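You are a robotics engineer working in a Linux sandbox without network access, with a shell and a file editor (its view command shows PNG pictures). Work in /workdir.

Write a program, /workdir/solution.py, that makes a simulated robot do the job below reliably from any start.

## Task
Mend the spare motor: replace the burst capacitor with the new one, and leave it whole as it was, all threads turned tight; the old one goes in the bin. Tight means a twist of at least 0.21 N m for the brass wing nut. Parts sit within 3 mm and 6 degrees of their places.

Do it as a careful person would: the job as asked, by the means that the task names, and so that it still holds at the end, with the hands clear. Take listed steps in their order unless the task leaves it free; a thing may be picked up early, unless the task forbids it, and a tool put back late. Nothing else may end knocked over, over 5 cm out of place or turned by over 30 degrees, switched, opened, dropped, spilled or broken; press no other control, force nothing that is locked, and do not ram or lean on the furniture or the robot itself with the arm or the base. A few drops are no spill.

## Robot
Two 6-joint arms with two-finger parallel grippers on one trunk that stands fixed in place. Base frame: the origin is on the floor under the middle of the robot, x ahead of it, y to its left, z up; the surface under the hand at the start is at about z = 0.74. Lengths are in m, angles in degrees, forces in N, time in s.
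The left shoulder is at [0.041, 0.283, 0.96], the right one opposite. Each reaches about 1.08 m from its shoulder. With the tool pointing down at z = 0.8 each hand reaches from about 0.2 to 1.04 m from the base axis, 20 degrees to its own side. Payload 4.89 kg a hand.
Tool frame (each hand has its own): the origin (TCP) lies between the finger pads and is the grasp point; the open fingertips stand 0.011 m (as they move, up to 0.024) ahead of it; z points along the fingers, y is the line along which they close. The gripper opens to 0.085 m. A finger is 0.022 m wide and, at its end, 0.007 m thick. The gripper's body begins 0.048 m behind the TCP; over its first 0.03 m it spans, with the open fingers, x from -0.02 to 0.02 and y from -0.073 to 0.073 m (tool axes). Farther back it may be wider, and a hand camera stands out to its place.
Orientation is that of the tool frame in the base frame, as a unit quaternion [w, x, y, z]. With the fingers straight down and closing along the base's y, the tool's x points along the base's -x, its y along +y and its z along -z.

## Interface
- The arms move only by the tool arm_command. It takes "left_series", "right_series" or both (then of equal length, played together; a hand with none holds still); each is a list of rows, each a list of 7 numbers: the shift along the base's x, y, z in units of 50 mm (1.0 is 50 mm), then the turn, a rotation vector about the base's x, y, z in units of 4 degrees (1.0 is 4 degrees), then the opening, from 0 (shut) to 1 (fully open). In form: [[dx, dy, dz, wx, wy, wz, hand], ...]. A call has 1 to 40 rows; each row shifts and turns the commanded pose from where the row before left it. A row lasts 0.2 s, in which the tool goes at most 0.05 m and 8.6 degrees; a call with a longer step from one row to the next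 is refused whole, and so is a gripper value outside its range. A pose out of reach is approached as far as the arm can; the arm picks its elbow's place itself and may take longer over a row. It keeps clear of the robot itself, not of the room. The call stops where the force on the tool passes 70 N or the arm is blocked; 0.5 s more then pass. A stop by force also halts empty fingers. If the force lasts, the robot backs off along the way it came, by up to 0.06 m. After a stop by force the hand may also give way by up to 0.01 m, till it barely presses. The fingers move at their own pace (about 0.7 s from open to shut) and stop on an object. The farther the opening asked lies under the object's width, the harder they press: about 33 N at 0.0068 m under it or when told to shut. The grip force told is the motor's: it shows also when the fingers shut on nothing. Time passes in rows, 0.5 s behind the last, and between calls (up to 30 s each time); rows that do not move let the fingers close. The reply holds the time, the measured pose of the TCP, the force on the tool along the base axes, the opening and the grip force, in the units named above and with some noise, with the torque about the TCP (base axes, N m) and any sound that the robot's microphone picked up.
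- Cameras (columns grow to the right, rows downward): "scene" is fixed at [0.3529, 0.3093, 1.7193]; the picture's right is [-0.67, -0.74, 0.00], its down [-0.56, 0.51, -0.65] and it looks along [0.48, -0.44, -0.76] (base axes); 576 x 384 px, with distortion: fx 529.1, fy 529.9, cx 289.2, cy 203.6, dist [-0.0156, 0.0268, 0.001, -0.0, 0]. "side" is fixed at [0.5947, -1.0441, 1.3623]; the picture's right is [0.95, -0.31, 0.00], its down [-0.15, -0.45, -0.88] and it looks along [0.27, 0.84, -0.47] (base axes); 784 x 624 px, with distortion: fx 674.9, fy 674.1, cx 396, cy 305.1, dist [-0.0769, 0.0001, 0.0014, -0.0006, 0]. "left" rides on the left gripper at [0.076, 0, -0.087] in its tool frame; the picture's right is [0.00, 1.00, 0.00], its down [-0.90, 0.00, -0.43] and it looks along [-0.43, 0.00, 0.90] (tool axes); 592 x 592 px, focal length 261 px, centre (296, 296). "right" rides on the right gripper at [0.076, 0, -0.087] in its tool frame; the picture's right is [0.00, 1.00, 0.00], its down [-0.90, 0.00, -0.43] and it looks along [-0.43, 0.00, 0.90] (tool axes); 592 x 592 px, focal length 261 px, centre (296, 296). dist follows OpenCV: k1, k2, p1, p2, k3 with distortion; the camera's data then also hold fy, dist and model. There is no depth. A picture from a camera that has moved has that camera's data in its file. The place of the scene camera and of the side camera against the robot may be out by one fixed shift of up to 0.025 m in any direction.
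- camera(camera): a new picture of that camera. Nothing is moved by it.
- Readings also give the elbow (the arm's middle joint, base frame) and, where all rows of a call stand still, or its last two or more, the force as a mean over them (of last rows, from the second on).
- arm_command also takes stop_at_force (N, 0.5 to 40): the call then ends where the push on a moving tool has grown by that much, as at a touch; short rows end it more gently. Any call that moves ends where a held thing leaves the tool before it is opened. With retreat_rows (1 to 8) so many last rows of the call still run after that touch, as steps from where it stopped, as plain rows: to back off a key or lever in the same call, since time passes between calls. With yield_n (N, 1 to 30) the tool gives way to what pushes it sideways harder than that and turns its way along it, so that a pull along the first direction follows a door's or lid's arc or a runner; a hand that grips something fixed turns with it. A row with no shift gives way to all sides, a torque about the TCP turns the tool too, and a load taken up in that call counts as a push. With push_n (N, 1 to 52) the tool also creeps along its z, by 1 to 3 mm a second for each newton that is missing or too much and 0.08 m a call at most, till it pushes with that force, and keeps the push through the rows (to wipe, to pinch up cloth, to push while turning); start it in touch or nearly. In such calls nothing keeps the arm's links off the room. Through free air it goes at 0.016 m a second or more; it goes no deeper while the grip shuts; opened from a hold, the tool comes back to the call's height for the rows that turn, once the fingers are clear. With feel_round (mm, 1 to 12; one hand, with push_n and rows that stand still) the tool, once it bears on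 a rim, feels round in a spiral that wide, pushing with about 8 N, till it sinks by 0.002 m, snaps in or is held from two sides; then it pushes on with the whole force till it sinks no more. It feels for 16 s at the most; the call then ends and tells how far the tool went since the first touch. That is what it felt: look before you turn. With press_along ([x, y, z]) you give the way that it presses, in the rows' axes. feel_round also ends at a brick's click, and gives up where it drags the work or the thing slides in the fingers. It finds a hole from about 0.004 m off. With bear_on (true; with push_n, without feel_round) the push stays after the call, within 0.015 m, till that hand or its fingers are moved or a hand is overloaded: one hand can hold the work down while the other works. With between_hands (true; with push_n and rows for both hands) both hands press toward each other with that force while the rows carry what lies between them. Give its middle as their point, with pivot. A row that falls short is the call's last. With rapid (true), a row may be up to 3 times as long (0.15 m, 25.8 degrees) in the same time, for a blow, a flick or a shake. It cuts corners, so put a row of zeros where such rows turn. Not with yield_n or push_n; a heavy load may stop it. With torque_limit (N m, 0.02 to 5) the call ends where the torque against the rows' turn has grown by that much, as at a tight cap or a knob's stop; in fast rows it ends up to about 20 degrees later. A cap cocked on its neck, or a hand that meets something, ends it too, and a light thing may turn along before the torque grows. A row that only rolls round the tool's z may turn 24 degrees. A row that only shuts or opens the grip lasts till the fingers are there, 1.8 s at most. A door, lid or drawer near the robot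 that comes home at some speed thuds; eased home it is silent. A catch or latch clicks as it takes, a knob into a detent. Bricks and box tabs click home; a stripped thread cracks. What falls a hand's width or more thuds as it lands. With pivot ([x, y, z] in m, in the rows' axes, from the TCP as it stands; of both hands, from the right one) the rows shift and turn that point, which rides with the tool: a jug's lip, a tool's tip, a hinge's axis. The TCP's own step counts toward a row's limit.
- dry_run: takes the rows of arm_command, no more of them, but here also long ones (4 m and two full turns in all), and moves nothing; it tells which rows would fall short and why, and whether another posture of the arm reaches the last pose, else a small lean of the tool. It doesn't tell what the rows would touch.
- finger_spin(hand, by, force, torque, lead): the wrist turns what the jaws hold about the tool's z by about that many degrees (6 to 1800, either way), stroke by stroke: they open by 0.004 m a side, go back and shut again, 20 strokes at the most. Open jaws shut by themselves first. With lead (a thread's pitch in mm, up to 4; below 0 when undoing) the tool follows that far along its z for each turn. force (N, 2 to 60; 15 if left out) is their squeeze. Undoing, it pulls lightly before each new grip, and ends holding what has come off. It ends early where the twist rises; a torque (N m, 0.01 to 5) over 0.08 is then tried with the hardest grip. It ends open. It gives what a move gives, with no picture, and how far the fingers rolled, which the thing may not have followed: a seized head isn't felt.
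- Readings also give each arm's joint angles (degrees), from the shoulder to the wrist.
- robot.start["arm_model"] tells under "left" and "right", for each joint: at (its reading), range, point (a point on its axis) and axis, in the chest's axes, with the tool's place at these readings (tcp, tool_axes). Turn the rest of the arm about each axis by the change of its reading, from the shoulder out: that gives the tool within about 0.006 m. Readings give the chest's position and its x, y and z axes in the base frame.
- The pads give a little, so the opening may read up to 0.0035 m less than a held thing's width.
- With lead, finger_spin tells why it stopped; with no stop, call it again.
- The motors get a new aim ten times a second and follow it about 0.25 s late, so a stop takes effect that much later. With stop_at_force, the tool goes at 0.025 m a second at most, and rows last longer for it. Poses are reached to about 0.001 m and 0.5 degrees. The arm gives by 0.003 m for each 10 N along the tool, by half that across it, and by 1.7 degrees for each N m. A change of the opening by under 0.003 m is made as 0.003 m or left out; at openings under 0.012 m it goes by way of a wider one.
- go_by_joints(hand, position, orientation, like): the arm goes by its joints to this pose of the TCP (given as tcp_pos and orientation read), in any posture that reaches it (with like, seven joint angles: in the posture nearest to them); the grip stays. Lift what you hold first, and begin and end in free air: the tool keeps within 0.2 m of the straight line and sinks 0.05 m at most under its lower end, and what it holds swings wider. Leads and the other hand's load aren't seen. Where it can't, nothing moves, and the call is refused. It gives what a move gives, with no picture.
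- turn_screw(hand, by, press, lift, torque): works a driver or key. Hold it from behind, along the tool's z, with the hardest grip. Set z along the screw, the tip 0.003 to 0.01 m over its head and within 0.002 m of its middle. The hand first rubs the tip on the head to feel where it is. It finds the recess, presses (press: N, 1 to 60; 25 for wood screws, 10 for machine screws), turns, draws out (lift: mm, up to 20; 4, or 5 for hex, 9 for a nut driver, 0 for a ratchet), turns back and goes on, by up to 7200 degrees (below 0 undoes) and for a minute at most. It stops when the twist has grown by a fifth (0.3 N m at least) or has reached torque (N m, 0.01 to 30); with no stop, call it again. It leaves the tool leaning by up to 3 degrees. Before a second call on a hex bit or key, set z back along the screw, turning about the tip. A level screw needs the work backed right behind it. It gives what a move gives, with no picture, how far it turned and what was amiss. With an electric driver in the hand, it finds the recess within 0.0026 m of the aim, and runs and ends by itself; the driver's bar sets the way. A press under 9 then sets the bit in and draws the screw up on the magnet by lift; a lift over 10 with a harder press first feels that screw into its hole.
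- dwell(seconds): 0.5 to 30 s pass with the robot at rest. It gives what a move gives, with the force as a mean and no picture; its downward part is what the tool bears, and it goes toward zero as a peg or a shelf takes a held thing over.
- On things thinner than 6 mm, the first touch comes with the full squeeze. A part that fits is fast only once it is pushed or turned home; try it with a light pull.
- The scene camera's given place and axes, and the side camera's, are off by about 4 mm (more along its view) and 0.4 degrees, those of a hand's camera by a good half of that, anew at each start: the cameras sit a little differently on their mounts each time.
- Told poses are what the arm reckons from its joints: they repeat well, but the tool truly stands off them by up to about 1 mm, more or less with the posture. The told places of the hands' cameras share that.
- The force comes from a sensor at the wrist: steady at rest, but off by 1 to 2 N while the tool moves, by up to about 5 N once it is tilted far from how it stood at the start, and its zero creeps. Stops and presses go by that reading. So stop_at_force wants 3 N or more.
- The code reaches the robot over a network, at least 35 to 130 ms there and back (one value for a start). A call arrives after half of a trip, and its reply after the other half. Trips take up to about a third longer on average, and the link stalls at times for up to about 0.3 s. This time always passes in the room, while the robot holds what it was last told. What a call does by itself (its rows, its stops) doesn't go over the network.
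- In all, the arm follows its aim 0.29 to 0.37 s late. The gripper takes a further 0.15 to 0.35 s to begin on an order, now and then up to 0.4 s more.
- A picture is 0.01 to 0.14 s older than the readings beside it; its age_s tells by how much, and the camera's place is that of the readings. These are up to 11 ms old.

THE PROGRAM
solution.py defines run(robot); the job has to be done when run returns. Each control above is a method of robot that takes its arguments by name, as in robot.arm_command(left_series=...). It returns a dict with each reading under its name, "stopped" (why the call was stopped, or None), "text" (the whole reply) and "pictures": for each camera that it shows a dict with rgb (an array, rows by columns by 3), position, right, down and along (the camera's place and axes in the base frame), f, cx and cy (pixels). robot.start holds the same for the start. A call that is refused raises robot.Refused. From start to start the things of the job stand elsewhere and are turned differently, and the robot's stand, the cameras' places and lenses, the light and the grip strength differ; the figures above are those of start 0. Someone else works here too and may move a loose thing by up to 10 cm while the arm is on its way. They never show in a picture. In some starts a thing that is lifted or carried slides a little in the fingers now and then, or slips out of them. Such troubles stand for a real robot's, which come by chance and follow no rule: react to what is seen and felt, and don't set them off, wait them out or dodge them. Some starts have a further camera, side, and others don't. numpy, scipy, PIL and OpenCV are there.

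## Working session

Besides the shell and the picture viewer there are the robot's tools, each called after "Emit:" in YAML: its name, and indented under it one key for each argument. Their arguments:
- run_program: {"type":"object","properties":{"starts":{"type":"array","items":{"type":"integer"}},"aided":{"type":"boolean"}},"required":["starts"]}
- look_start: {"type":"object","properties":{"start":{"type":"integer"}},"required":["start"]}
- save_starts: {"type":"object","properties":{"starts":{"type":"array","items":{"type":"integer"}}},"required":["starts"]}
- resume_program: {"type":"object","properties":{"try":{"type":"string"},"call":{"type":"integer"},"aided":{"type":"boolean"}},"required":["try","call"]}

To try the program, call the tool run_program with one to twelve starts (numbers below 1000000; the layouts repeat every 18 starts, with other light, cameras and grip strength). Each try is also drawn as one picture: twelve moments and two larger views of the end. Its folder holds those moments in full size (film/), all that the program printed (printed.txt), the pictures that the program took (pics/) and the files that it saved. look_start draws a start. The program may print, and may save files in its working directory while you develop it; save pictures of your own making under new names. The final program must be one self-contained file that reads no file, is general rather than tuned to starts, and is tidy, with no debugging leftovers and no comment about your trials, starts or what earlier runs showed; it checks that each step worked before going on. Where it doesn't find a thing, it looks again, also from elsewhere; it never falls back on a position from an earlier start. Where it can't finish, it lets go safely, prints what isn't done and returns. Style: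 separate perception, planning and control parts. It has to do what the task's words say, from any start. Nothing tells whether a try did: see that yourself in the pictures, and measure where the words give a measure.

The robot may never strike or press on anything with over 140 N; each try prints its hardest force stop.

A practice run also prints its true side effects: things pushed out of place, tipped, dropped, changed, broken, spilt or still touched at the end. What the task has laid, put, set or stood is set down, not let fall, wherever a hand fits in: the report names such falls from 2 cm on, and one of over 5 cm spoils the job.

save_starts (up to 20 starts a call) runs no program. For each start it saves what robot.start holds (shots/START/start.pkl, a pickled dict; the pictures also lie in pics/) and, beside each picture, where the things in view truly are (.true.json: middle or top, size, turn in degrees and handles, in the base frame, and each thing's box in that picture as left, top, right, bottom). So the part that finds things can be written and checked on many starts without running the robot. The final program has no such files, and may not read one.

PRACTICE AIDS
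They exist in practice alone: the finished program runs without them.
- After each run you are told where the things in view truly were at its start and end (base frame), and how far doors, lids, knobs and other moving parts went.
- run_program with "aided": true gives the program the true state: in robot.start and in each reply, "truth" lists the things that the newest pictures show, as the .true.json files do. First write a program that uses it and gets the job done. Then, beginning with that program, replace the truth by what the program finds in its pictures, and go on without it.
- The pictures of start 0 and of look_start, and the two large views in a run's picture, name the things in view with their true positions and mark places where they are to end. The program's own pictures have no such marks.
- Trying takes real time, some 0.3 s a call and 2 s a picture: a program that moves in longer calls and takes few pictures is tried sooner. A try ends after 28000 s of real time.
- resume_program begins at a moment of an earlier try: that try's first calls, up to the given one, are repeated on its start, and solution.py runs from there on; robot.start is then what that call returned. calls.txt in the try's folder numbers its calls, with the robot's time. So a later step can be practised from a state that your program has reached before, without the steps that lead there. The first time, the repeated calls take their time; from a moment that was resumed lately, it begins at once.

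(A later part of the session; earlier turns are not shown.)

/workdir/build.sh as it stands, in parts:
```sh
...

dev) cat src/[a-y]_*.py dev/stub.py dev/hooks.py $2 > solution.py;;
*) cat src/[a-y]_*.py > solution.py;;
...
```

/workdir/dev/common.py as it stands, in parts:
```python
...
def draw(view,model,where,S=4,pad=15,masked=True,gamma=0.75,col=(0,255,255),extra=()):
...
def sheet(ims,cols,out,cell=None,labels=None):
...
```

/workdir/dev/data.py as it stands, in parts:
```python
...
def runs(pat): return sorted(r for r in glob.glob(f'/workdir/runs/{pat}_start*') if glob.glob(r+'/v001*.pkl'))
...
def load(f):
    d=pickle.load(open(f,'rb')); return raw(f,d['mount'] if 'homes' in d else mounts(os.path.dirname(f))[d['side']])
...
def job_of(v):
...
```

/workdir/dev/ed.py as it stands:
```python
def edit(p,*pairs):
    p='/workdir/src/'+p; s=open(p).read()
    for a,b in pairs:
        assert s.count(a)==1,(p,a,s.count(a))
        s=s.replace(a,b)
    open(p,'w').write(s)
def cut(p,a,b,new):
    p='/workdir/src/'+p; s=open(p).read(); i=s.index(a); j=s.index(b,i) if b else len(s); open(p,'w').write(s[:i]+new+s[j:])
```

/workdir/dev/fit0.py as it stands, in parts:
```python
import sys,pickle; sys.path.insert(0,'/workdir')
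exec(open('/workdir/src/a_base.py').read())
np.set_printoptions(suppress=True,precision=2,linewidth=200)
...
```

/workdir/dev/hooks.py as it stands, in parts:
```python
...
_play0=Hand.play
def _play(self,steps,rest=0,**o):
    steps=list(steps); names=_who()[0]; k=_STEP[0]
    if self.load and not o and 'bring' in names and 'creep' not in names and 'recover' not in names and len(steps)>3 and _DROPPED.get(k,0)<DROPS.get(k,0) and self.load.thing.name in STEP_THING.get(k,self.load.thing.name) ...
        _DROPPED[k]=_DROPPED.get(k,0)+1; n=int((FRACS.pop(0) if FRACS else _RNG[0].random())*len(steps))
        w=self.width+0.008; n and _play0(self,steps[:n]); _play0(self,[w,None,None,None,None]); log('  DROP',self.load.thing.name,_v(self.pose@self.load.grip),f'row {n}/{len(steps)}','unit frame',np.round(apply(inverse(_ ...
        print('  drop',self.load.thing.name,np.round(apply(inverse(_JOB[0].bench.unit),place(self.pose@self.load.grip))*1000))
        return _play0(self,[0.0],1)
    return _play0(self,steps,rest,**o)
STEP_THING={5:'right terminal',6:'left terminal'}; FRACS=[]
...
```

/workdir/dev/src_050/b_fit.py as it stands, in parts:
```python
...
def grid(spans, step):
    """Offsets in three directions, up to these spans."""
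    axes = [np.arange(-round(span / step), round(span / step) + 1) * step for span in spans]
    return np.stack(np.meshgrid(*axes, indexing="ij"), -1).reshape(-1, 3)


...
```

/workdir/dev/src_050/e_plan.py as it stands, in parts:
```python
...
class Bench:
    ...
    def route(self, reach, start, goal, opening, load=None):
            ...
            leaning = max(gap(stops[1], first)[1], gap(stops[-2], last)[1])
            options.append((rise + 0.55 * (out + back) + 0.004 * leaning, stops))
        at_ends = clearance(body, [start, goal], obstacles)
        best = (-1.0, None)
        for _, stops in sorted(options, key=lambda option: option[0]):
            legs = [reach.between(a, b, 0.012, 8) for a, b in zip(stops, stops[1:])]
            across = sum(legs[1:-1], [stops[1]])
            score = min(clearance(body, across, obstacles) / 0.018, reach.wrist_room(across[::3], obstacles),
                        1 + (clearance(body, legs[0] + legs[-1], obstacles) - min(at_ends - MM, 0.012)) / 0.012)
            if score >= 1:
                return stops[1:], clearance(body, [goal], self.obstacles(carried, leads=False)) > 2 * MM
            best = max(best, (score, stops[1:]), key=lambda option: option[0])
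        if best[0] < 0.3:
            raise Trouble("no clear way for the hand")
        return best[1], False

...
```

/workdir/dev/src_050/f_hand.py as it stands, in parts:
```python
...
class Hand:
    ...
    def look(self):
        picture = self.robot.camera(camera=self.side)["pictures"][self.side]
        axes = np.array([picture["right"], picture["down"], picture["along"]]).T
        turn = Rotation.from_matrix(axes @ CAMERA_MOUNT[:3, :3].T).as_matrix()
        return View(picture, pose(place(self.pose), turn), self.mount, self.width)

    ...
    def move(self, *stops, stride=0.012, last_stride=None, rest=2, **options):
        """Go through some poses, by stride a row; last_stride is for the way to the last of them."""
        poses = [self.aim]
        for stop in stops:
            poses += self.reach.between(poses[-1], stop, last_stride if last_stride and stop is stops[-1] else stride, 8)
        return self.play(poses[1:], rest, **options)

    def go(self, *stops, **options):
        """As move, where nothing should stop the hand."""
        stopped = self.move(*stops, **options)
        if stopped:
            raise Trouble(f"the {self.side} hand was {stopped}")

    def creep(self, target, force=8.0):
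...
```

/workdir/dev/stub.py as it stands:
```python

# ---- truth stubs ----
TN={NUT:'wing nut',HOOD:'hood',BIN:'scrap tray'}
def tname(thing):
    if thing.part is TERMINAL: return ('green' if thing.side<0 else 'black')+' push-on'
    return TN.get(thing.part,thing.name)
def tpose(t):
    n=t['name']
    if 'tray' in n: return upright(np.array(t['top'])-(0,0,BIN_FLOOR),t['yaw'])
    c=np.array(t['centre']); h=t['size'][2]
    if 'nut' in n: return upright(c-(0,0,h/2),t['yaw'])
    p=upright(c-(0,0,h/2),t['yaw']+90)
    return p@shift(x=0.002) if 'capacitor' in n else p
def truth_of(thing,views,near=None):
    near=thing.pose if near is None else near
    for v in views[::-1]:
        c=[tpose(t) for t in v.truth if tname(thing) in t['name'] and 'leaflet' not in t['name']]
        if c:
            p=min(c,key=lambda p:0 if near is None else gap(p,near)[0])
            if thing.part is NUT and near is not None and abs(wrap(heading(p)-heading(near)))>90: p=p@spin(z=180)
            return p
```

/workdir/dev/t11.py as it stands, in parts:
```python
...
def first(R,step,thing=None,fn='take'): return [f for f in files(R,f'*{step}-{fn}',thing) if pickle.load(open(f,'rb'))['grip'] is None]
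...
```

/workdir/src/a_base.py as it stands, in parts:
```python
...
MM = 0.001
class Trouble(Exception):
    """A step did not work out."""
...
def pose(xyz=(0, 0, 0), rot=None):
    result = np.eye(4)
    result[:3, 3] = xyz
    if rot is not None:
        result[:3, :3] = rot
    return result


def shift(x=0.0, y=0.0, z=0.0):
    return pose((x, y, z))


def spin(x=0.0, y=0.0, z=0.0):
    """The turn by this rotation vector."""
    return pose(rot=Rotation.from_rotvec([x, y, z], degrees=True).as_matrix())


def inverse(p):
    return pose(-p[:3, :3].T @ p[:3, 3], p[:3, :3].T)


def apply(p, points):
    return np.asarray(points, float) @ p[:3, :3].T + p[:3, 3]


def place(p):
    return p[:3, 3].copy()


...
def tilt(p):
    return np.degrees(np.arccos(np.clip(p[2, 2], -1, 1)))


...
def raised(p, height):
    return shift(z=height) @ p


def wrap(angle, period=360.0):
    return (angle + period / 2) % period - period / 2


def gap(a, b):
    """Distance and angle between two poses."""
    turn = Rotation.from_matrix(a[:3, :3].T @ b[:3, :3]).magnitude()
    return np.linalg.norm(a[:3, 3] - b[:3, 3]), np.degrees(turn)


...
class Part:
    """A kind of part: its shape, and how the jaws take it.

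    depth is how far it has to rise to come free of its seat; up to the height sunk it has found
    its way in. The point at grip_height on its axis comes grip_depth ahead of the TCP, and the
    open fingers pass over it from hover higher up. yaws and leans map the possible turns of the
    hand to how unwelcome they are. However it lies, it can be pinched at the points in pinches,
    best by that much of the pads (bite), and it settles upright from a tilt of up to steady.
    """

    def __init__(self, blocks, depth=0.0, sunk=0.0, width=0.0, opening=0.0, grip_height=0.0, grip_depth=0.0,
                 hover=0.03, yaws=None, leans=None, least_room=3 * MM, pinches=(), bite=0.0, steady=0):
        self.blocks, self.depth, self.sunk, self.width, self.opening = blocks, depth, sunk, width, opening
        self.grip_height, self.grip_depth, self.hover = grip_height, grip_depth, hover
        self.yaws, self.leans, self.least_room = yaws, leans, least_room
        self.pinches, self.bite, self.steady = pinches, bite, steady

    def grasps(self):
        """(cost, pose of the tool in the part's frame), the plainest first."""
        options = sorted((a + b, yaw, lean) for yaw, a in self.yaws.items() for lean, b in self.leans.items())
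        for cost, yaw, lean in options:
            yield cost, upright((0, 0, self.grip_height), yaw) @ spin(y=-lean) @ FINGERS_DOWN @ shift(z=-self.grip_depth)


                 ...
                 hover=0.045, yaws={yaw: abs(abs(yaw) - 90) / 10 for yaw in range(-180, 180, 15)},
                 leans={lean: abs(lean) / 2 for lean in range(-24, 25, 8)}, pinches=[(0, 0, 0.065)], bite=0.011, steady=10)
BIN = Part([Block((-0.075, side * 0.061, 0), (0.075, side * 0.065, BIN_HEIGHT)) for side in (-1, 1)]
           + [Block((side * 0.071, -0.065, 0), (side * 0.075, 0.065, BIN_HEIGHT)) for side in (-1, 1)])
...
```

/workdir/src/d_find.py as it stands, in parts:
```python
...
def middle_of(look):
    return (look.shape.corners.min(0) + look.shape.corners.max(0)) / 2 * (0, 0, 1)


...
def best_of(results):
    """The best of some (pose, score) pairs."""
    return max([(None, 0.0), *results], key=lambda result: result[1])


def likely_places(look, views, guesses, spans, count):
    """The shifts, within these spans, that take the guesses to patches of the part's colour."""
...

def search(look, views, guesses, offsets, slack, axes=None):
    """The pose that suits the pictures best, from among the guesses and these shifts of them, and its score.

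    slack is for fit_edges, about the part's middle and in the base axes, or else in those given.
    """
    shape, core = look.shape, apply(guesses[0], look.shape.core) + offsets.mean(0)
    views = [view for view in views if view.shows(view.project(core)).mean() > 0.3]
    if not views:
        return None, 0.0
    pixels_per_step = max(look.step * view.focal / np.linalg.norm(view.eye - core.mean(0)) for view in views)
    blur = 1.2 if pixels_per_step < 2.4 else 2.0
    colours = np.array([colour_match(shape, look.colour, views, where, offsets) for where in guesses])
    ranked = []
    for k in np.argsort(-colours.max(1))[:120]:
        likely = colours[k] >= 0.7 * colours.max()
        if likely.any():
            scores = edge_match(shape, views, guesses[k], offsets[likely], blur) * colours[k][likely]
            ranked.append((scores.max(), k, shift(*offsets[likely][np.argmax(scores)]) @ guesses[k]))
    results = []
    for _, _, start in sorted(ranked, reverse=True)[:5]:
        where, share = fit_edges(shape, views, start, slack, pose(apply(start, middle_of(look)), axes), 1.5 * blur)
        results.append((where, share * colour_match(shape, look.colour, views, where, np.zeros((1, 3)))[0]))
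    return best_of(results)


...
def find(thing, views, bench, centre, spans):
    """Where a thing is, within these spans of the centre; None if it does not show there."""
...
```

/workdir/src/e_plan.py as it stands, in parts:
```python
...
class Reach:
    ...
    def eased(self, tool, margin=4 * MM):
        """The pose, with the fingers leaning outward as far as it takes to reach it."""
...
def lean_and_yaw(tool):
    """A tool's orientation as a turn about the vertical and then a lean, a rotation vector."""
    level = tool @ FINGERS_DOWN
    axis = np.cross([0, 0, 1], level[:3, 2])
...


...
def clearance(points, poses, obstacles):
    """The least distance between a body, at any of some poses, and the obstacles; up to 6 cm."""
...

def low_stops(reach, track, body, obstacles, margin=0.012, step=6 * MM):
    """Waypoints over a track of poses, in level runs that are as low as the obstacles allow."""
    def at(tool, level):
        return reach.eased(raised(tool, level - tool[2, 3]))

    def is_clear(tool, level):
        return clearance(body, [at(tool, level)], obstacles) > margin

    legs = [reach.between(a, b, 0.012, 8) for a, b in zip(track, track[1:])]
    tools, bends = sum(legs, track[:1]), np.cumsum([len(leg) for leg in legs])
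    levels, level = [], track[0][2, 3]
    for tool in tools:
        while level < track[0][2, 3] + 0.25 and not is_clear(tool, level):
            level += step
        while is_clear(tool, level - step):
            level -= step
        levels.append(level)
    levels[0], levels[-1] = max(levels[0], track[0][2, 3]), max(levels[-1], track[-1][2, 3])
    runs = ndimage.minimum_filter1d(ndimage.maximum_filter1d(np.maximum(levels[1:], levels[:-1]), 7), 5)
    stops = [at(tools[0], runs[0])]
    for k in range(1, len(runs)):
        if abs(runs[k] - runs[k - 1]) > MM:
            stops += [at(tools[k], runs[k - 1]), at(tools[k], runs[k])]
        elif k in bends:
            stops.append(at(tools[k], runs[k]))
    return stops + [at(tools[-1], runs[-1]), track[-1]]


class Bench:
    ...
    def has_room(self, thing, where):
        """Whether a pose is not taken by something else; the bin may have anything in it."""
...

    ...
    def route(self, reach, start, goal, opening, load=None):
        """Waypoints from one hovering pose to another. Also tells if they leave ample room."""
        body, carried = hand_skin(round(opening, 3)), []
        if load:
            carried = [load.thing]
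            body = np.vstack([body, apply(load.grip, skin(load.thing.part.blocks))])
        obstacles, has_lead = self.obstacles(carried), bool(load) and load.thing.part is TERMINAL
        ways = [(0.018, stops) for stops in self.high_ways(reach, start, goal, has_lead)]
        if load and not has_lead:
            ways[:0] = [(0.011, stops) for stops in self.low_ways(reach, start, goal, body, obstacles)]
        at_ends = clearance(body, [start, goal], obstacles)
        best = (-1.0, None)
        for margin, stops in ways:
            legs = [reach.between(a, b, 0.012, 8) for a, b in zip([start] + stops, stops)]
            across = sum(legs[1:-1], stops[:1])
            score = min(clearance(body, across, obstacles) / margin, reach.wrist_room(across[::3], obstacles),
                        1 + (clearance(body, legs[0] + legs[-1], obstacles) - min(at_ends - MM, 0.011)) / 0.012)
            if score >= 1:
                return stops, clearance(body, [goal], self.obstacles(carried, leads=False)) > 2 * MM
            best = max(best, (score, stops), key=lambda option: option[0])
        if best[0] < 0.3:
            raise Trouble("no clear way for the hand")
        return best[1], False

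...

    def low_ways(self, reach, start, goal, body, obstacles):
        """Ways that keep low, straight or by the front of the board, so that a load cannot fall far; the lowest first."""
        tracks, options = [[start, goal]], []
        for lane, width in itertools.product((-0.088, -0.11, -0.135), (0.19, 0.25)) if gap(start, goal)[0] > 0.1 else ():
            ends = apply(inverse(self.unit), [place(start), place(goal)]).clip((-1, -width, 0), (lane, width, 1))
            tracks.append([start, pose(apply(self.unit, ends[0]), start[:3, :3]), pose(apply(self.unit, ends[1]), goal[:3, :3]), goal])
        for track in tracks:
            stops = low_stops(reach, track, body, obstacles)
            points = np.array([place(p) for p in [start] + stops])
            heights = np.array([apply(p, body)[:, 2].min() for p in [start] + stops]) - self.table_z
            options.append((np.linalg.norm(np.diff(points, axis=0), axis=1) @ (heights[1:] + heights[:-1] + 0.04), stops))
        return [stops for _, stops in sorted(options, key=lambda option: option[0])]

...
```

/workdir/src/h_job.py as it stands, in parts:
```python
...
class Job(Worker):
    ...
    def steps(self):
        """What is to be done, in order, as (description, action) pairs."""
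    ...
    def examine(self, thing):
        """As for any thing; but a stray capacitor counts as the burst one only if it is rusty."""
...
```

```bash
cd /workdir; python - <<'E'
exec(open('/workdir/dev/ed.py').read())
edit('f_hand.py',('''        """As move, where nothing should stop the hand."""
        stopped = self.move(*stops, **options)
        if stopped:
            raise Trouble(f"the {self.side} hand was {stopped}")
''','''        """As move, where nothing should stop the hand and its load should stay as it is."""
        width, stopped = self.width, self.move(*stops, **options)
        if stopped:
            raise Trouble(f"the {self.side} hand was {stopped}")
        if self.load and self.width < width - 3 * MM:
            raise Trouble(f"the {self.load.thing.name} slid in the fingers")
'''))
edit('a_base.py',('''best by that much of the pads (bite), and it settles upright from a tilt of up to steady.
''','''best by that much of the pads (bite), and it settles upright from a tilt of up to steady.
    It is carried at least carry_height over the table.
'''),('pinches=(), bite=0.0, steady=0):','pinches=(), bite=0.0, steady=0,\n                 carry_height=0.02):'),
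('self.pinches, self.bite, self.steady = pinches, bite, steady','self.pinches, self.bite, self.steady, self.carry_height = pinches, bite, steady, carry_height'),
("leans={lean: abs(lean) / 2 for lean in range(-24, 25, 8)}, pinches=[(0, 0, 0.065)], bite=0.011, steady=10)","leans={lean: abs(lean) / 2 for lean in range(-24, 25, 8)},\n                 pinches=[(0, 0, 0.065)], bite=0.011, steady=10, carry_height=0.04)"))
edit('e_plan.py',('''def low_stops(reach, track, body, obstacles, margin=0.012, step=6 * MM):
    """Waypoints over a track of poses, in level runs that are as low as the obstacles allow."""
    def at(tool, level):
        return reach.eased(raised(tool, level - tool[2, 3]))

    def is_clear(tool, level):
        return clearance(body, [at(tool, level)], obstacles) > margin

''','''def low_stops(reach, track, is_clear, step=6 * MM):
    """Waypoints over a track of poses, in level runs that are as low as the hand is clear."""
    def at(tool, level):
        return reach.eased(raised(tool, level - tool[2, 3]))

'''),('not is_clear(tool, level):','not is_clear(at(tool, level)):'),('while is_clear(tool, level - step):','while is_clear(at(tool, level - step)):'),
('self.low_ways(reach, start, goal, body, obstacles)]','self.low_ways(reach, start, goal, load, body, obstacles)]'),
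('''    def low_ways(self, reach, start, goal, body, obstacles):
        """Ways that keep low, straight or by the front of the board, so that a load cannot fall far; the lowest first."""
        tracks, options = [[start, goal]], []
''','''    def low_ways(self, reach, start, goal, load, body, obstacles):
        """Ways, straight or by the front of the board, on which a load cannot fall far; the lowest first."""
        def height(tool):
            return apply(tool @ load.grip, load.thing.look.shape.corners)[:, 2].min() - self.table_z

        def is_clear(tool):
            return height(tool) > load.thing.part.carry_height - 2 * MM and clearance(body, [tool], obstacles) > 0.014

        tracks, options = [[start, goal]], []
'''),('''            stops = low_stops(reach, track, body, obstacles)
            points = np.array([place(p) for p in [start] + stops])
            heights = np.array([apply(p, body)[:, 2].min() for p in [start] + stops]) - self.table_z
            options.append((np.linalg.norm(np.diff(points, axis=0), axis=1) @ (heights[1:] + heights[:-1] + 0.04), stops))
''','''            stops = low_stops(reach, track, is_clear)
            options.append((sum(gap(a, b)[0] * (height(a) + height(b) + 0.02) for a, b in zip([start] + stops, stops)), stops))
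'''),('[(0.011, stops) for','[(0.012, stops) for'),('min(at_ends - MM, 0.011)','min(at_ends - MM, 0.012)'))
s=open('dev/hooks.py').read()
s=s.replace("        return _play0(self,[0.0],1)\n","        _play0(self,[0.0],1); return _play0(self,steps[n:],rest)\n")
open('dev/hooks.py','w').write(s)
E
python dev/t41.py 047_start212 047_start210 | cut -c1-330; for r in runs/04[57]_start* runs/051*; do grep -h "find hood (0.015" $r/log.txt | sed -E 's/.*t[0-9]+ \[([^]]*)\].*/\1/' | tr -d ',' | awk '{m=0; for(i=1;i<=NF;i++) if($i>m) m=$i; printf "%s ", m}'; done
```

```text
== 047_start212
right wing nut right True 1.1s rows 25 0,-56,169 0,-56,181 -29,-68,181 -29,-68,175 -36,-71,175 -36,-71,169 -57,-80,169 -57,-80,163 -65,-84,163 -65,-84,157 -72,-87,157 -72,-87,121 -79,-90,121 -79,-90,67 -86,-93,67 -86,-93,61 -93,-96,61 -93,-96,55 -122,-108,55 -122,-108,23
hood right True 1.7s rows 31 0,0,169 0,0,181 -55,0,181 -55,0,175 -66,0,175 -66,0,127 -77,0,127 -77,0,121 -88,0,121 -88,0,37 -106,-200,37 -106,-200,31 -106,-210,31 -106,-210,23 -110,-250,23 -110,-264,23 -110,-264,23
burst capacitor left True 1.6s rows 30 0,0,55 0,0,67 -77,0,67 -77,0,43 -88,0,43 -88,142,43 -88,142,61 -88,189,61 -16,224,61 -16,224,67 78,270,67 78,270,66 109,285,66 109,285,66
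new capacitor right True 0.9s rows 23 10,-317,19 10,-317,43 -88,-190,43 -88,0,43 -77,0,43 -77,0,67 0,0,67 0,0,62
hood right True 1.7s rows 31 -109,265,20 -109,265,20 -109,250,20 -106,210,20 -106,210,32 -105,200,32 -105,200,38 -88,0,38 -88,0,122 -77,0,122 -77,0,128 -66,0,128 -66,0,176 -55,0,176 -55,0,182 0,0,182 0,0,176
left wing nut right True 0.9s rows 22 -122,108,20 -122,108,56 -95,97,56 -95,97,62 -88,94,62 -88,94,68 -74,88,68 -74,88,128 -68,85,128 -68,85,164 -54,79,164 -54,79,170 -34,70,170 -34,70,176 -20,65,176 -20,65,182 0,56,182 0,56,176
== 047_start210
right wing nut right True 1.0s rows 25 0,-56,169 0,-56,181 -29,-68,181 -29,-68,175 -36,-71,175 -36,-71,169 -57,-80,169 -57,-80,163 -65,-84,163 -65,-84,157 -72,-87,157 -72,-87,121 -79,-90,121 -79,-90,67 -86,-93,67 -86,-93,61 -93,-96,61 -93,-96,55 -122,-108,55 -122,-108,23
hood right True 1.7s rows 31 0,0,169 0,0,181 -55,0,181 -55,0,175 -66,0,175 -66,0,127 -77,0,127 -77,0,121 -88,0,121 -88,0,37 -106,-200,37 -106,-200,31 -106,-210,31 -106,-210,23 -110,-250,23 -110,-264,23 -110,-264,23
burst capacitor right True 1.2s rows 25 0,0,55 0,0,67 -77,0,67 -77,0,43 -88,0,43 -88,143,43 -88,143,55 -88,155,55 -88,155,67 -87,191,67 -67,241,67 -67,241,65 -54,271,65 -54,271,65
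new capacitor right True 1.5s rows 32 31,-343,20 31,-343,44 -32,-262,44 -32,-262,56 -39,-253,56 -39,-253,62 -88,-190,62 -88,-145,62 -88,-145,56 -88,-134,56 -88,-134,44 -88,0,44 -77,0,44 -77,0,62 -66,0,62 -66,0,68 0,0,68 0,0,62
hood right True 1.6s rows 30 -109,-264,20 -109,-264,20 -109,-211,20 -109,-211,32 -109,-190,32 -96,-72,32 -96,-72,38 -88,0,38 -88,0,122 -77,0,122 -77,0,128 -66,0,128 -66,0,176 -55,0,176 -55,0,182 0,0,182 0,0,176
left wing nut right True 1.1s rows 22 -121,109,20 -121,109,56 -94,97,56 -94,97,62 -88,94,62 -88,94,68 -74,88,68 -74,88,128 -67,85,128 -67,85,164 -54,79,164 -54,79,170 -34,70,170 -34,70,176 -20,65,176 -20,65,182 0,56,182 0,56,176
0.73 0.73 0.74 0.71 0.73 0.68 0.74 0.57 0.59 hood 0.57 0.61 0.67 0.74 0.71 0.71 0.75 0.69 0.66 0.79 0.78 0.8 0.72 0.77 0.72 0.64 0.71 0.65 0.72 0.77 0.81 0.79 0.59 0.69 0.53 0.67 0.77 0.72 0.74 0.72 0.76 0.72 0.82 0.72 0.69 0.8 0.68 0.63 0.72 hood 0.71 0.64 0.61 0.76 0.63 0.75 0.76 0.77 0.65 0.65 0.64 0.68 0.72 0.68 0.55 0.78 0.56 
```

```bash
cd /workdir; python - <<'E'
exec(open('/workdir/dev/data.py').read())
# all close examine pairs of an astray hood / capacitor with truth
cases=[]
for run in runs('0[1-9][0-9]'):
    fs=sorted(glob.glob(run+'/v*examine.pkl')); seen=set()
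    for f,g in zip(fs,fs[1:]):
        if int(os.path.basename(g)[1:4])!=int(os.path.basename(f)[1:4])+1: continue
        d=pickle.load(open(f,'rb')); e=pickle.load(open(g,'rb'))
        if not d['thing'] or d['thing']!=e['thing'] or not ('hood' in d['thing'] or 'capacitor' in d['thing']) or 'homes' not in d: continue
        if abs(wrap(lean_and_yaw(d['tool'])[1]-60))>5 or abs(wrap(lean_and_yaw(e['tool'])[1]+60))>5: continue
        t=[t for t in e['truth'] if d['thing'] in t['name'] and 'leaflet' not in t['name']]
        if not t or not (t[0].get('tilt') or 0)>3 or t[0]['centre'][2]<0.7: continue
        t=t[0]; dist=np.linalg.norm((np.array(t['centre'])-apply(d['guess'],(0,0,0.04)))[:2])
        key=(tuple(np.round(t['centre'],2)),dist<0.02)
        if dist>0.13 or key in seen: continue
        seen.add(key); cases.append((f,g,d['thing'],t['centre'],t['tilt'],dist))
        print(f[14:-4][:22],d['thing'][:5],np.round(apply(inverse(d['unit']),t['centre'])*1000),t['tilt'],round(dist*1000))
pickle.dump(cases,open('/workdir/dev/cases.pk','wb'))
E
```

```text
019_start1/v056_r_fit_ hood [ -30. -249.   29.] 133 30
019_start1/v066_r_fit_ hood [ -30. -249.   29.] 133 12
037_start2/v005_r_exp- hood [ -90. -277.   30.] 90 13
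038_start2/v005_r_fit_ hood [-119. -223.   28.] 133 66
038_start2/v007_r_fit_ hood [-119. -223.   28.] 133 5
038_start2/v015_r_fit_ hood [ -80. -101.   45.] 82 35
040_start2/v001_r_fit_ hood [ -88. -123.   28.] 133 42
040_start2/v003_r_fit_ hood [ -88. -123.   28.] 133 6
040_start2/v007_r_fit_ hood [-109. -311.   30.] 90 7
041_start9/v037_r_scra burst [-181.  -54.   21.] 90 74
041_start9/v039_r_scra burst [-181.  -54.   21.] 90 2
047_start213/v043_r_se new c [  43. -295.   23.] 90 113
047_start213/v045_r_se new c [  43. -295.   23.] 90 8
050_start0/v034_r_remo hood [  20. -152.   48.] 130 82
050_start0/v036_r_remo hood [  20. -152.   48.] 130 4
050_start0/v046_l_scra burst [ 73. 277.  48.] 56 51
050_start0/v048_l_scra burst [ 73. 277.  48.] 56 6
050_start0/v057_r_seat new c [ 51. -55.  57.] 114 76
050_start0/v076_r_seat new c [ 51. -55.  57.] 114 8
050_start1/v029_r_remo hood [ 107. -293.   31.] 142 109
050_start1/v031_r_remo hood [ 107. -293.   31.] 142 4
050_start2/v033_r_remo hood [  32. -266.   28.] 133 5
050_start2/v053_r_scra new c [  60. -197.   22.] 90 69
050_start4/v029_l_remo hood [-148.  202.   29.] 133 97
050_start4/v031_l_remo hood [-148.  202.   29.] 133 14
050_start4/v039_l_scra burst [116. 370.  50.] 53 51
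050_start4/v041_l_scra burst [116. 370.  50.] 53 4
050_start4/v057_r_seat new c [-179.   31.   20.] 90 82
050_start4/v059_r_seat new c [-179.   31.   20.] 90 9
050_start5/v029_r_remo hood [  17. -270.   33.] 163 127
050_start5/v031_r_remo hood [  17. -270.   33.] 163 13
050_start5/v040_l_scra burst [108. 183.  28.] 84 46
050_start5/v042_l_scra burst [108. 183.  28.] 84 8
050_start6/v040_r_remo hood [ -29. -286.   32.] 90 75
050_start6/v042_r_remo hood [ -29. -286.   32.] 90 8
052_start228/v080_r_se new c [-132.  -51.   24.] 90 2
052_start229/v027_r_re hood [ 111. -191.   33.] 157 82
052_start229/v029_r_re hood [ 111. -191.   33.] 157 2
052_start230/v027_r_re hood [-164.   -7.   30.] 133 77
052_start230/v029_r_re hood [-164.   -7.   30.] 133 7
052_start230/v078_r_se new c [-28. -42.  65.] 56 51
052_start232/v046_l_sc burst [-72. 136.  39.] 71 76
052_start232/v050_l_sc burst [-72. 136.  39.] 71 8
052_start234/v033_r_re hood [ -38. -265.   29.] 133 4
052_start234/v050_l_sc burst [ 55. 272.  26.] 90 45
052_start234/v052_l_sc burst [ 55. 272.  26.] 90 9
052_start234/v063_r_se new c [-117.   46.   20.] 90 108
052_start234/v065_r_se new c [-117.   46.   20.] 90 2
052_start234/v097_r_fi hood [ -74. -337.   31.] 90 8
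052_start235/v027_r_re hood [-93. -54.  36.] 4 6
052_start235/v047_l_sc burst [-127.  207.   19.] 90 79
052_start235/v049_l_sc burst [-127.  207.   19.] 90 2
052_start236/v064_l_se new c [-11. -12.  93.] 22 17
052_start236/v105_r_se new c [-6. -9. 93.] 14 3
052_start237/v063_r_se new c [-31.  41.  65.] 57 51
052_start237/v068_r_se new c [-31.  41.  65.] 57 20
```

```bash
cd /workdir; python - <<'E'
exec(open('/workdir/dev/ed.py').read())
edit('e_plan.py',('(-0.088, -0.11, -0.135)','(-0.1, -0.12, -0.14)'),('levels[:-1]), 7), 5)','levels[:-1]), 9), 5)'))
E
cat > dev/t43.py <<'E'
import os; os.environ['OMP_NUM_THREADS']='1'; os.environ['OPENBLAS_NUM_THREADS']='1'
exec(open('/workdir/dev/data.py').read()); cv2.setNumThreads(1)
from multiprocessing import Pool
cases=pickle.load(open('/workdir/dev/cases.pk','rb'))
_best=best_of
def one(c):
    f,g,name,centre,tl,dist=c; vs=[load(f),load(g)]; j=job_of(vs[0]); th=j.thing; th.astray=True
    top=apply(th.pose,middle_of(th.look))+(0,0,0.4*th.part.blocks[0].high[2]); sp=0.015 if dist<0.02 else 0.13
    last=[None]
    def bo(r):
        r=list(r); last[0]=r; return _best(r)
    globals()['best_of']=bo; t0=time.time(); w=find(th,vs,j.bench,top,(sp,sp)); t=time.time()-t0
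    err=None if w is None else np.linalg.norm(apply(w,(0,0,0.033 if 'hood' in name else 0.049))-centre)*1000
    ok=w is not None and err<14 and min(abs(tilt(w)-tl),abs(180-tilt(w)-tl) if 'cap' in name else 99)<10
    return ok,f"{'ok ' if ok else 'BAD'} {f[14:-4][:17]} {name[:5]} tilt {tl} sp {sp} -> {None if w is None else (round(err),round(tilt(w)))} {[(round(float(s),2),round(tilt(p))) for p,s in last[0] if p is not None]} {t:.0f}s"
if __name__=='__main__':
    sel=[c for c in cases if len(sys.argv)<2 or any(k in c[0] or k==c[2][:3] for k in sys.argv[1:])]
    with Pool(2) as p: R=p.map(one,sel,1)
    for ok,l in R:
        if not ok or len(sel)<20: print(l)
    print(sum(r[0] for r in R),len(R)); open('/tmp/t43.txt','w').write('\n'.join(r[1] for r in R))
E
time python dev/t43.py
```

```text
BAD 050_start0/v046_l burst tilt 56 sp 0.13 -> (22, 109) [(0.25, 2), (0.31, 101), (0.37, 109)] 10s
BAD 050_start0/v048_l burst tilt 56 sp 0.015 -> (18, 71) [(0.22, 0), (0.25, 94), (0.34, 71)] 2s
BAD 050_start0/v057_r new c tilt 114 sp 0.13 -> (50, 88) [(0.31, 4), (0.28, 0), (0.3, 88), (0.33, 88)] 12s
BAD 050_start1/v029_r hood tilt 142 sp 0.13 -> (2, 126) [(0.22, 7), (0.43, 126)] 13s
BAD 050_start1/v031_r hood tilt 142 sp 0.015 -> (11, 7) [(0.47, 7), (0.36, 134)] 1s
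BAD 050_start2/v053_r new c tilt 90 sp 0.13 -> (78, 91) [(0.24, 1), (0.16, 89), (0.33, 91)] 11s
BAD 050_start4/v029_l hood tilt 133 sp 0.13 -> (14, 2) [(0.33, 2), (0.18, 131), (0.29, 146)] 44s
BAD 050_start4/v039_l burst tilt 53 sp 0.13 -> (17, 100) [(0.21, 0), (0.27, 87), (0.31, 100)] 9s
BAD 050_start5/v029_r hood tilt 163 sp 0.13 -> (24, 26) [(0.23, 6), (0.28, 81), (0.31, 26)] 29s
BAD 050_start5/v031_r hood tilt 163 sp 0.015 -> (7, 2) [(0.48, 2), (0.34, 89)] 1s
BAD 052_start229/v029 hood tilt 157 sp 0.015 -> (6, 3) [(0.47, 3), (0.37, 136)] 1s
BAD 052_start230/v078 new c tilt 56 sp 0.13 -> None [(0.28, 3), (0.15, 0), (0.23, 86), (0.29, 9)] 12s
BAD 052_start232/v046 burst tilt 71 sp 0.13 -> (126, 81) [(0.35, 1), (0.27, 0), (0.45, 81)] 9s
BAD 052_start236/v064 new c tilt 22 sp 0.015 -> None [(0.17, 2), (0.15, 0), (0.22, 9)] 2s
BAD 052_start236/v105 new c tilt 14 sp 0.015 -> None [(0.25, 1), (0.17, 0), (0.29, 15)] 2s
BAD 052_start237/v063 new c tilt 57 sp 0.13 -> (24, 1) [(0.31, 1), (0.15, 0), (0.25, 84), (0.3, 1)] 11s
BAD 052_start237/v068 new c tilt 57 sp 0.015 -> (25, 1) [(0.33, 1), (0.11, 0), (0.23, 85), (0.3, 1)] 3s
39 56
real	4m2.087s
user	7m52.765s
sys	0m1.254s
```

```bash
cd /workdir; cat > dev/t44.py <<'E'
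import os; os.environ['OMP_NUM_THREADS']='1'; os.environ['OPENBLAS_NUM_THREADS']='1'
exec(open('/workdir/dev/data.py').read()); cv2.setNumThreads(1)
from multiprocessing import Pool
cases=pickle.load(open('/workdir/dev/cases.pk','rb'))
bad=[l.split()[1] for l in open('/tmp/t43.txt') if l.startswith('BAD')]
def one(c):
    f,g,name,centre,tl,dist=c; vs=[load(f),load(g)]; j=job_of(vs[0]); look=j.thing.look; h=0.033 if 'hood' in name else 0.049
    G=[pose(centre)@spin(z=a)@spin(y=tl)@spin(z=b)@shift(z=-h) for a in range(0,360,4) for b in (range(0,360,10) if 'hood' in name else (0,))]
    R=[search(look,vs,G[k:k+110],grid((2*MM,)*3,2*MM),(3*MM,3*MM,3*MM,4,4,4)) for k in range(0,len(G),110)]
    w,s=best_of(R); im=np.hstack([cv2.resize(draw(v,look.shape,w,3,25),(300,300)) for v in vs])
    return im,f"{f[14:-4][:17]} {name[:5]} t{tl} -> {s:.2f} t{tilt(w):.0f}",w
if __name__=='__main__':
    sel=[c for c in cases if any(c[0][14:].startswith(b) for b in bad)]
    with Pool(2) as p: R=p.map(one,sel,1)
    sheet([r[0] for r in R],3,'a',labels=[r[1] for r in R]); print('\n'.join(r[1] for r in R))
    pickle.dump({c[0]:r[2] for c,r in zip(sel,R)},open('/workdir/dev/truepose.pk','wb'))
E
time python dev/t44.py
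```

```text
050_start0/v046_l burst t56 -> 0.52 t55
050_start0/v048_l burst t56 -> 0.51 t55
050_start0/v057_r new c t114 -> 0.71 t114
050_start1/v029_r hood t142 -> 0.56 t143
050_start1/v031_r hood t142 -> 0.52 t142
050_start2/v053_r new c t90 -> 0.46 t91
050_start4/v029_l hood t133 -> 0.36 t132
050_start4/v039_l burst t53 -> 0.48 t51
050_start5/v029_r hood t163 -> 0.59 t163
050_start5/v031_r hood t163 -> 0.67 t163
052_start229/v029 hood t157 -> 0.54 t157
052_start230/v078 new c t56 -> 0.43 t56
052_start232/v046 burst t71 -> 0.60 t71
052_start236/v064 new c t22 -> 0.38 t23
052_start236/v105 new c t14 -> 0.48 t15
052_start237/v063 new c t57 -> 0.45 t57
052_start237/v068 new c t57 -> 0.46 t57
real	0m40.561s
user	1m17.788s
sys	0m0.321s
```

View /workdir/v/a.png

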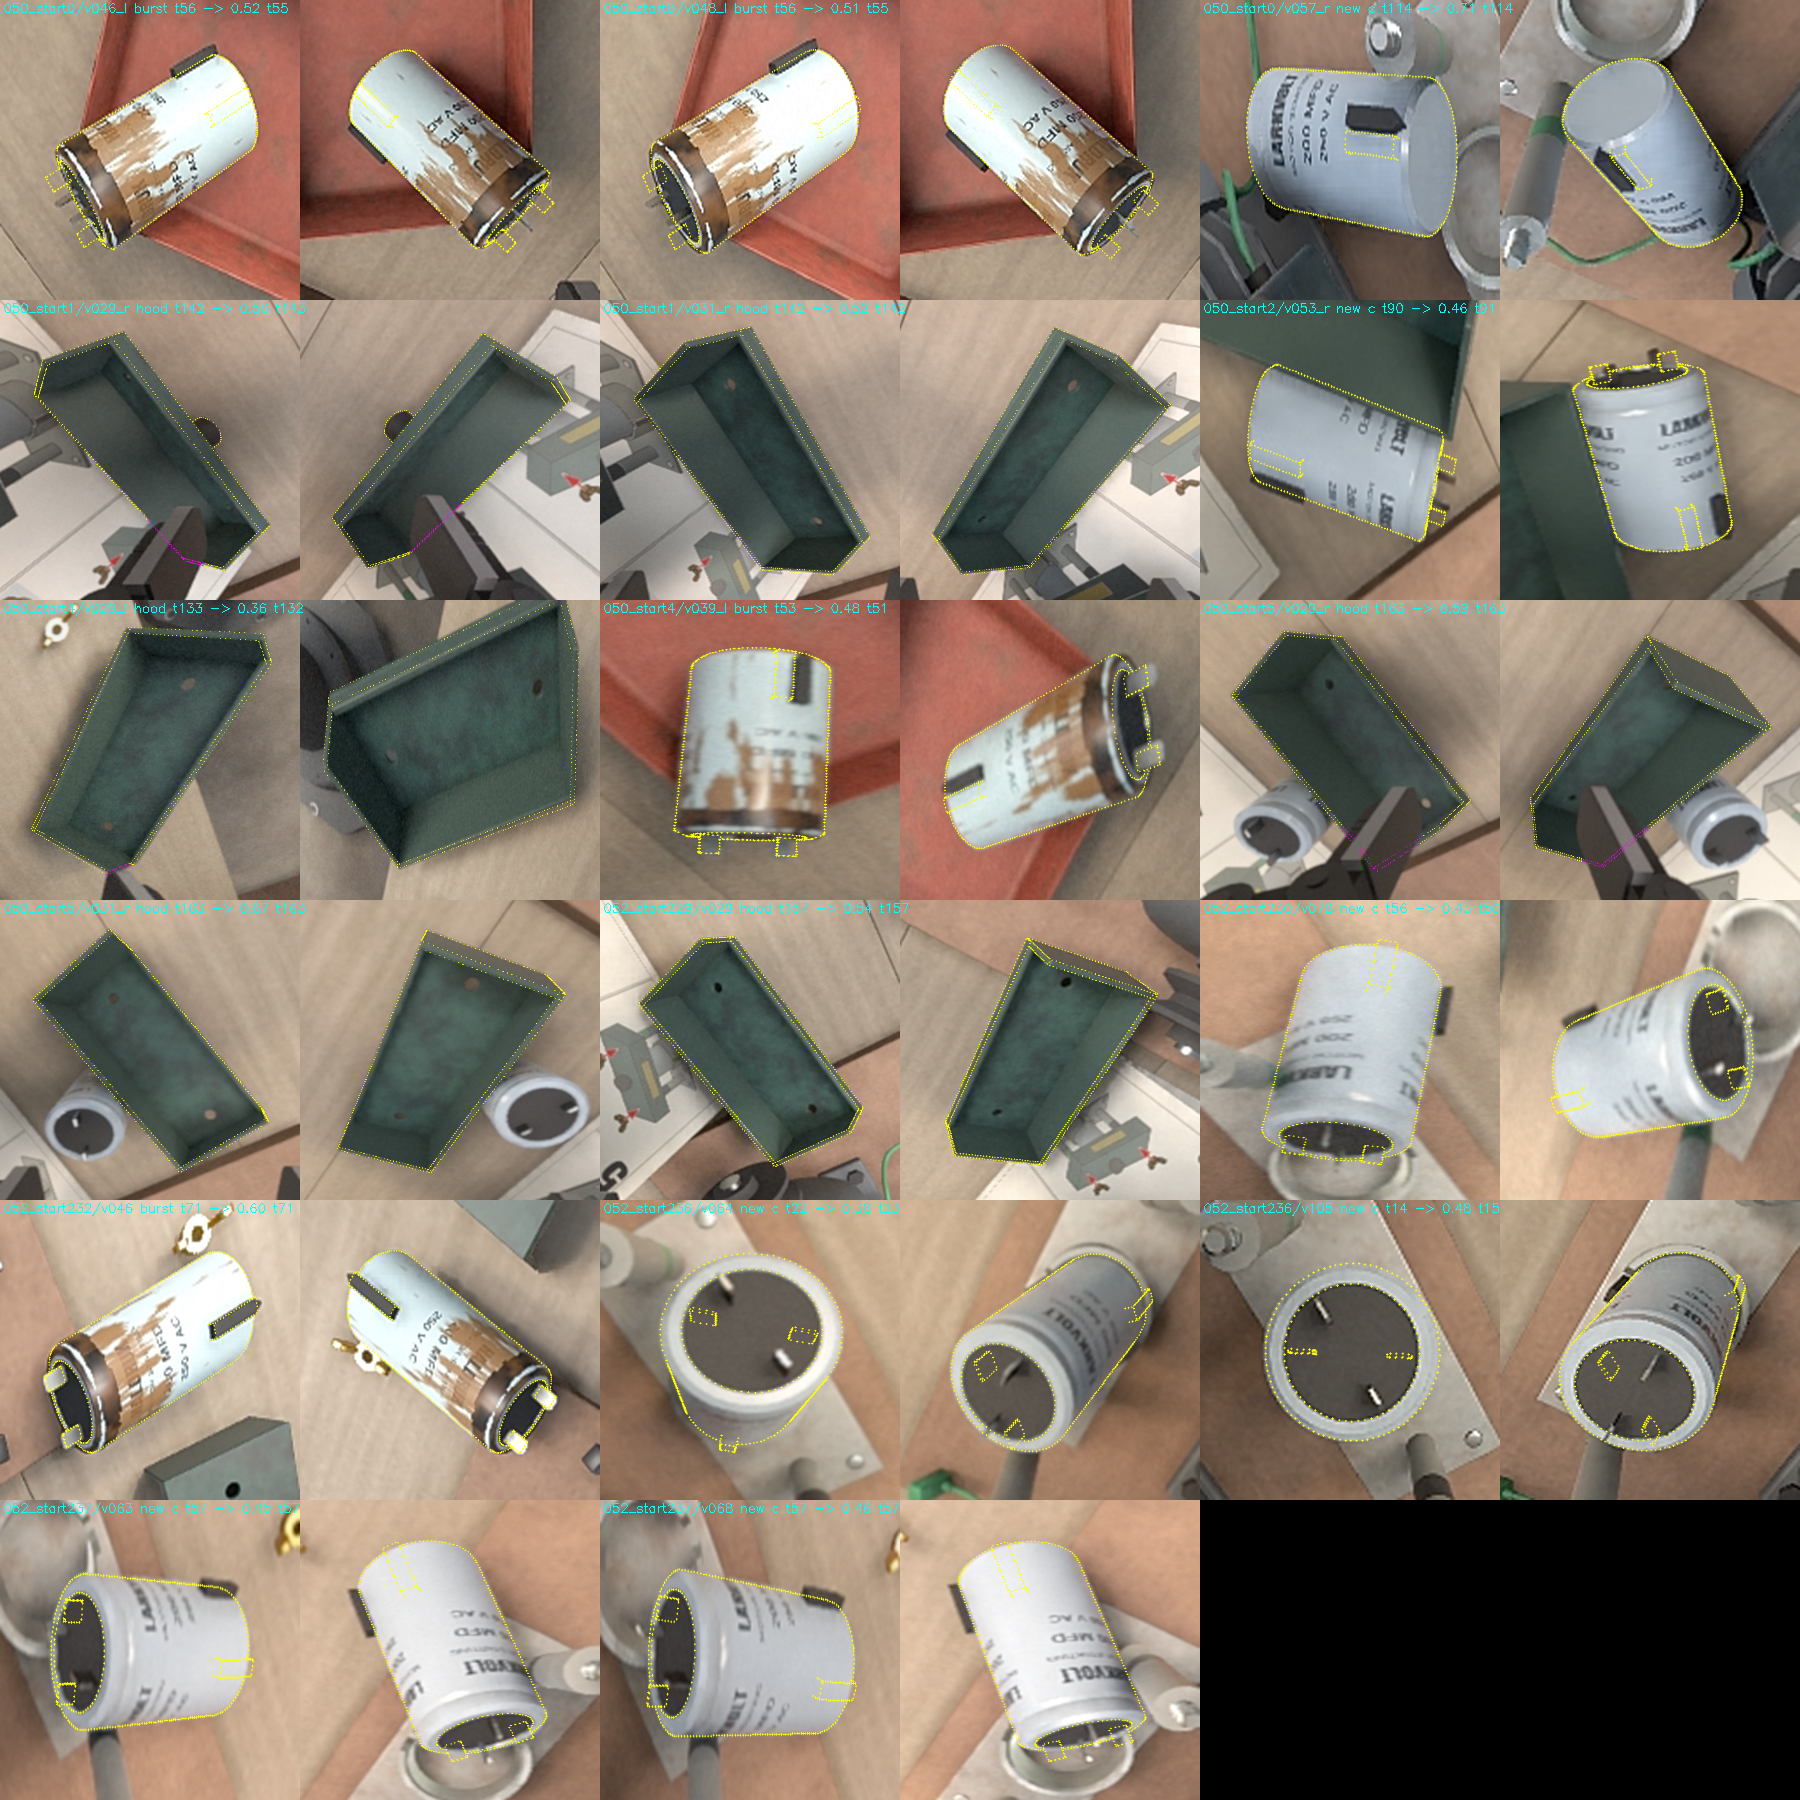

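```bash
cd /workdir; python - <<'E'
exec(open('/workdir/dev/ed.py').read())
edit('d_find.py',('def search(look, views, guesses, offsets, slack, axes=None):','def search(look, views, guesses, offsets, slack, axes=None, coarse=1.0):'),
("    blur = 1.2 if pixels_per_step < 2.4 else 2.0\n","    blur = coarse * (1.2 if pixels_per_step < 2.4 else 2.0)\n"))
E
cat > dev/t45.py <<'E'
import os; os.environ['OMP_NUM_THREADS']='1'; os.environ['OPENBLAS_NUM_THREADS']='1'
exec(open('/workdir/dev/data.py').read()); cv2.setNumThreads(1)
from multiprocessing import Pool
cases=pickle.load(open('/workdir/dev/cases.pk','rb'))
STEP=float(sys.argv[1])*MM; COARSE=float(sys.argv[2]); ANG=float(sys.argv[3]); CH=int(sys.argv[4])
def find_tumbled(thing,views,bench,centre,spans):
    look,slack=thing.look,(5*MM,5*MM,5*MM,10,10,10)
    middle=middle_of(look)
    guesses=[shift(*centre[:2],bench.table_z+0.06)@spin(z=yaw)@spin(y=t)@shift(*-middle) for t in np.arange(ANG,121,ANG) for yaw in np.linspace(0,360,round(360/ANG*np.sin(np.radians(t))),endpoint=False)]
    places=likely_places(look,views,guesses,spans,4) if max(spans)>0.03 else [np.zeros(3)]
    res=[]
    for p in places:
        for k in range(CH):
            res.append(search(look,views,guesses[k::CH],grid((0.025,0.025,0.035),STEP)+p,slack,coarse=COARSE))
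    return best_of(r for r in res if r[1] and bench.has_room(thing,r[0]))
def one(c):
    f,g,name,centre,tl,dist=c; vs=[load(f),load(g)]; j=job_of(vs[0]); th=j.thing; th.astray=True
    top=apply(th.pose,middle_of(th.look)); sp=0.015 if dist<0.02 else 0.13
    t0=time.time(); w,s=find_tumbled(th,vs,j.bench,top,(sp,sp)); t=time.time()-t0
    err=None if w is None else np.linalg.norm(apply(w,(0,0,0.049))-centre)*1000
    ok=w is not None and err<14 and min(abs(tilt(w)-tl),abs(180-tilt(w)-tl))<8
    return ok,f"{'ok ' if ok else 'BAD'} {f[14:-4][:17]} {name[:5]} tilt {tl} sp {sp} -> {None if w is None else (round(err),round(tilt(w)))} {s:.2f} {t:.0f}s"
if __name__=='__main__':
    sel=[c for c in cases if 'cap' in c[2] and c[4]!=90]
    with Pool(2) as p: R=p.map(one,sel,1)
    for ok,l in R: print(l)
    print(sum(r[0] for r in R),len(R))
E
time python dev/t45.py 5 1.7 12 2
```

```text
ok  050_start0/v046_l burst tilt 56 sp 0.13 -> (10, 122) 0.60 8s
ok  050_start0/v048_l burst tilt 56 sp 0.015 -> (10, 123) 0.55 2s
BAD 050_start0/v057_r new c tilt 114 sp 0.13 -> (42, 125) 0.36 14s
ok  050_start0/v076_r new c tilt 114 sp 0.015 -> (3, 114) 0.66 4s
ok  050_start4/v039_l burst tilt 53 sp 0.13 -> (10, 126) 0.56 7s
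BAD 050_start4/v041_l burst tilt 53 sp 0.015 -> (23, 111) 0.40 2s
ok  050_start5/v040_l burst tilt 84 sp 0.13 -> (4, 84) 0.67 9s
ok  050_start5/v042_l burst tilt 84 sp 0.015 -> (4, 84) 0.67 3s
ok  052_start230/v078 new c tilt 56 sp 0.13 -> (13, 128) 0.45 14s
BAD 052_start232/v046 burst tilt 71 sp 0.13 -> (126, 81) 0.46 19s
BAD 052_start232/v050 burst tilt 71 sp 0.015 -> (14, 118) 0.51 2s
ok  052_start236/v064 new c tilt 22 sp 0.015 -> (2, 23) 0.38 2s
ok  052_start236/v105 new c tilt 14 sp 0.015 -> (2, 15) 0.48 3s
ok  052_start237/v063 new c tilt 57 sp 0.13 -> (10, 123) 0.53 9s
ok  052_start237/v068 new c tilt 57 sp 0.015 -> (2, 57) 0.46 3s
11 15
real	0m52.058s
user	1m38.901s
sys	0m2.058s
```

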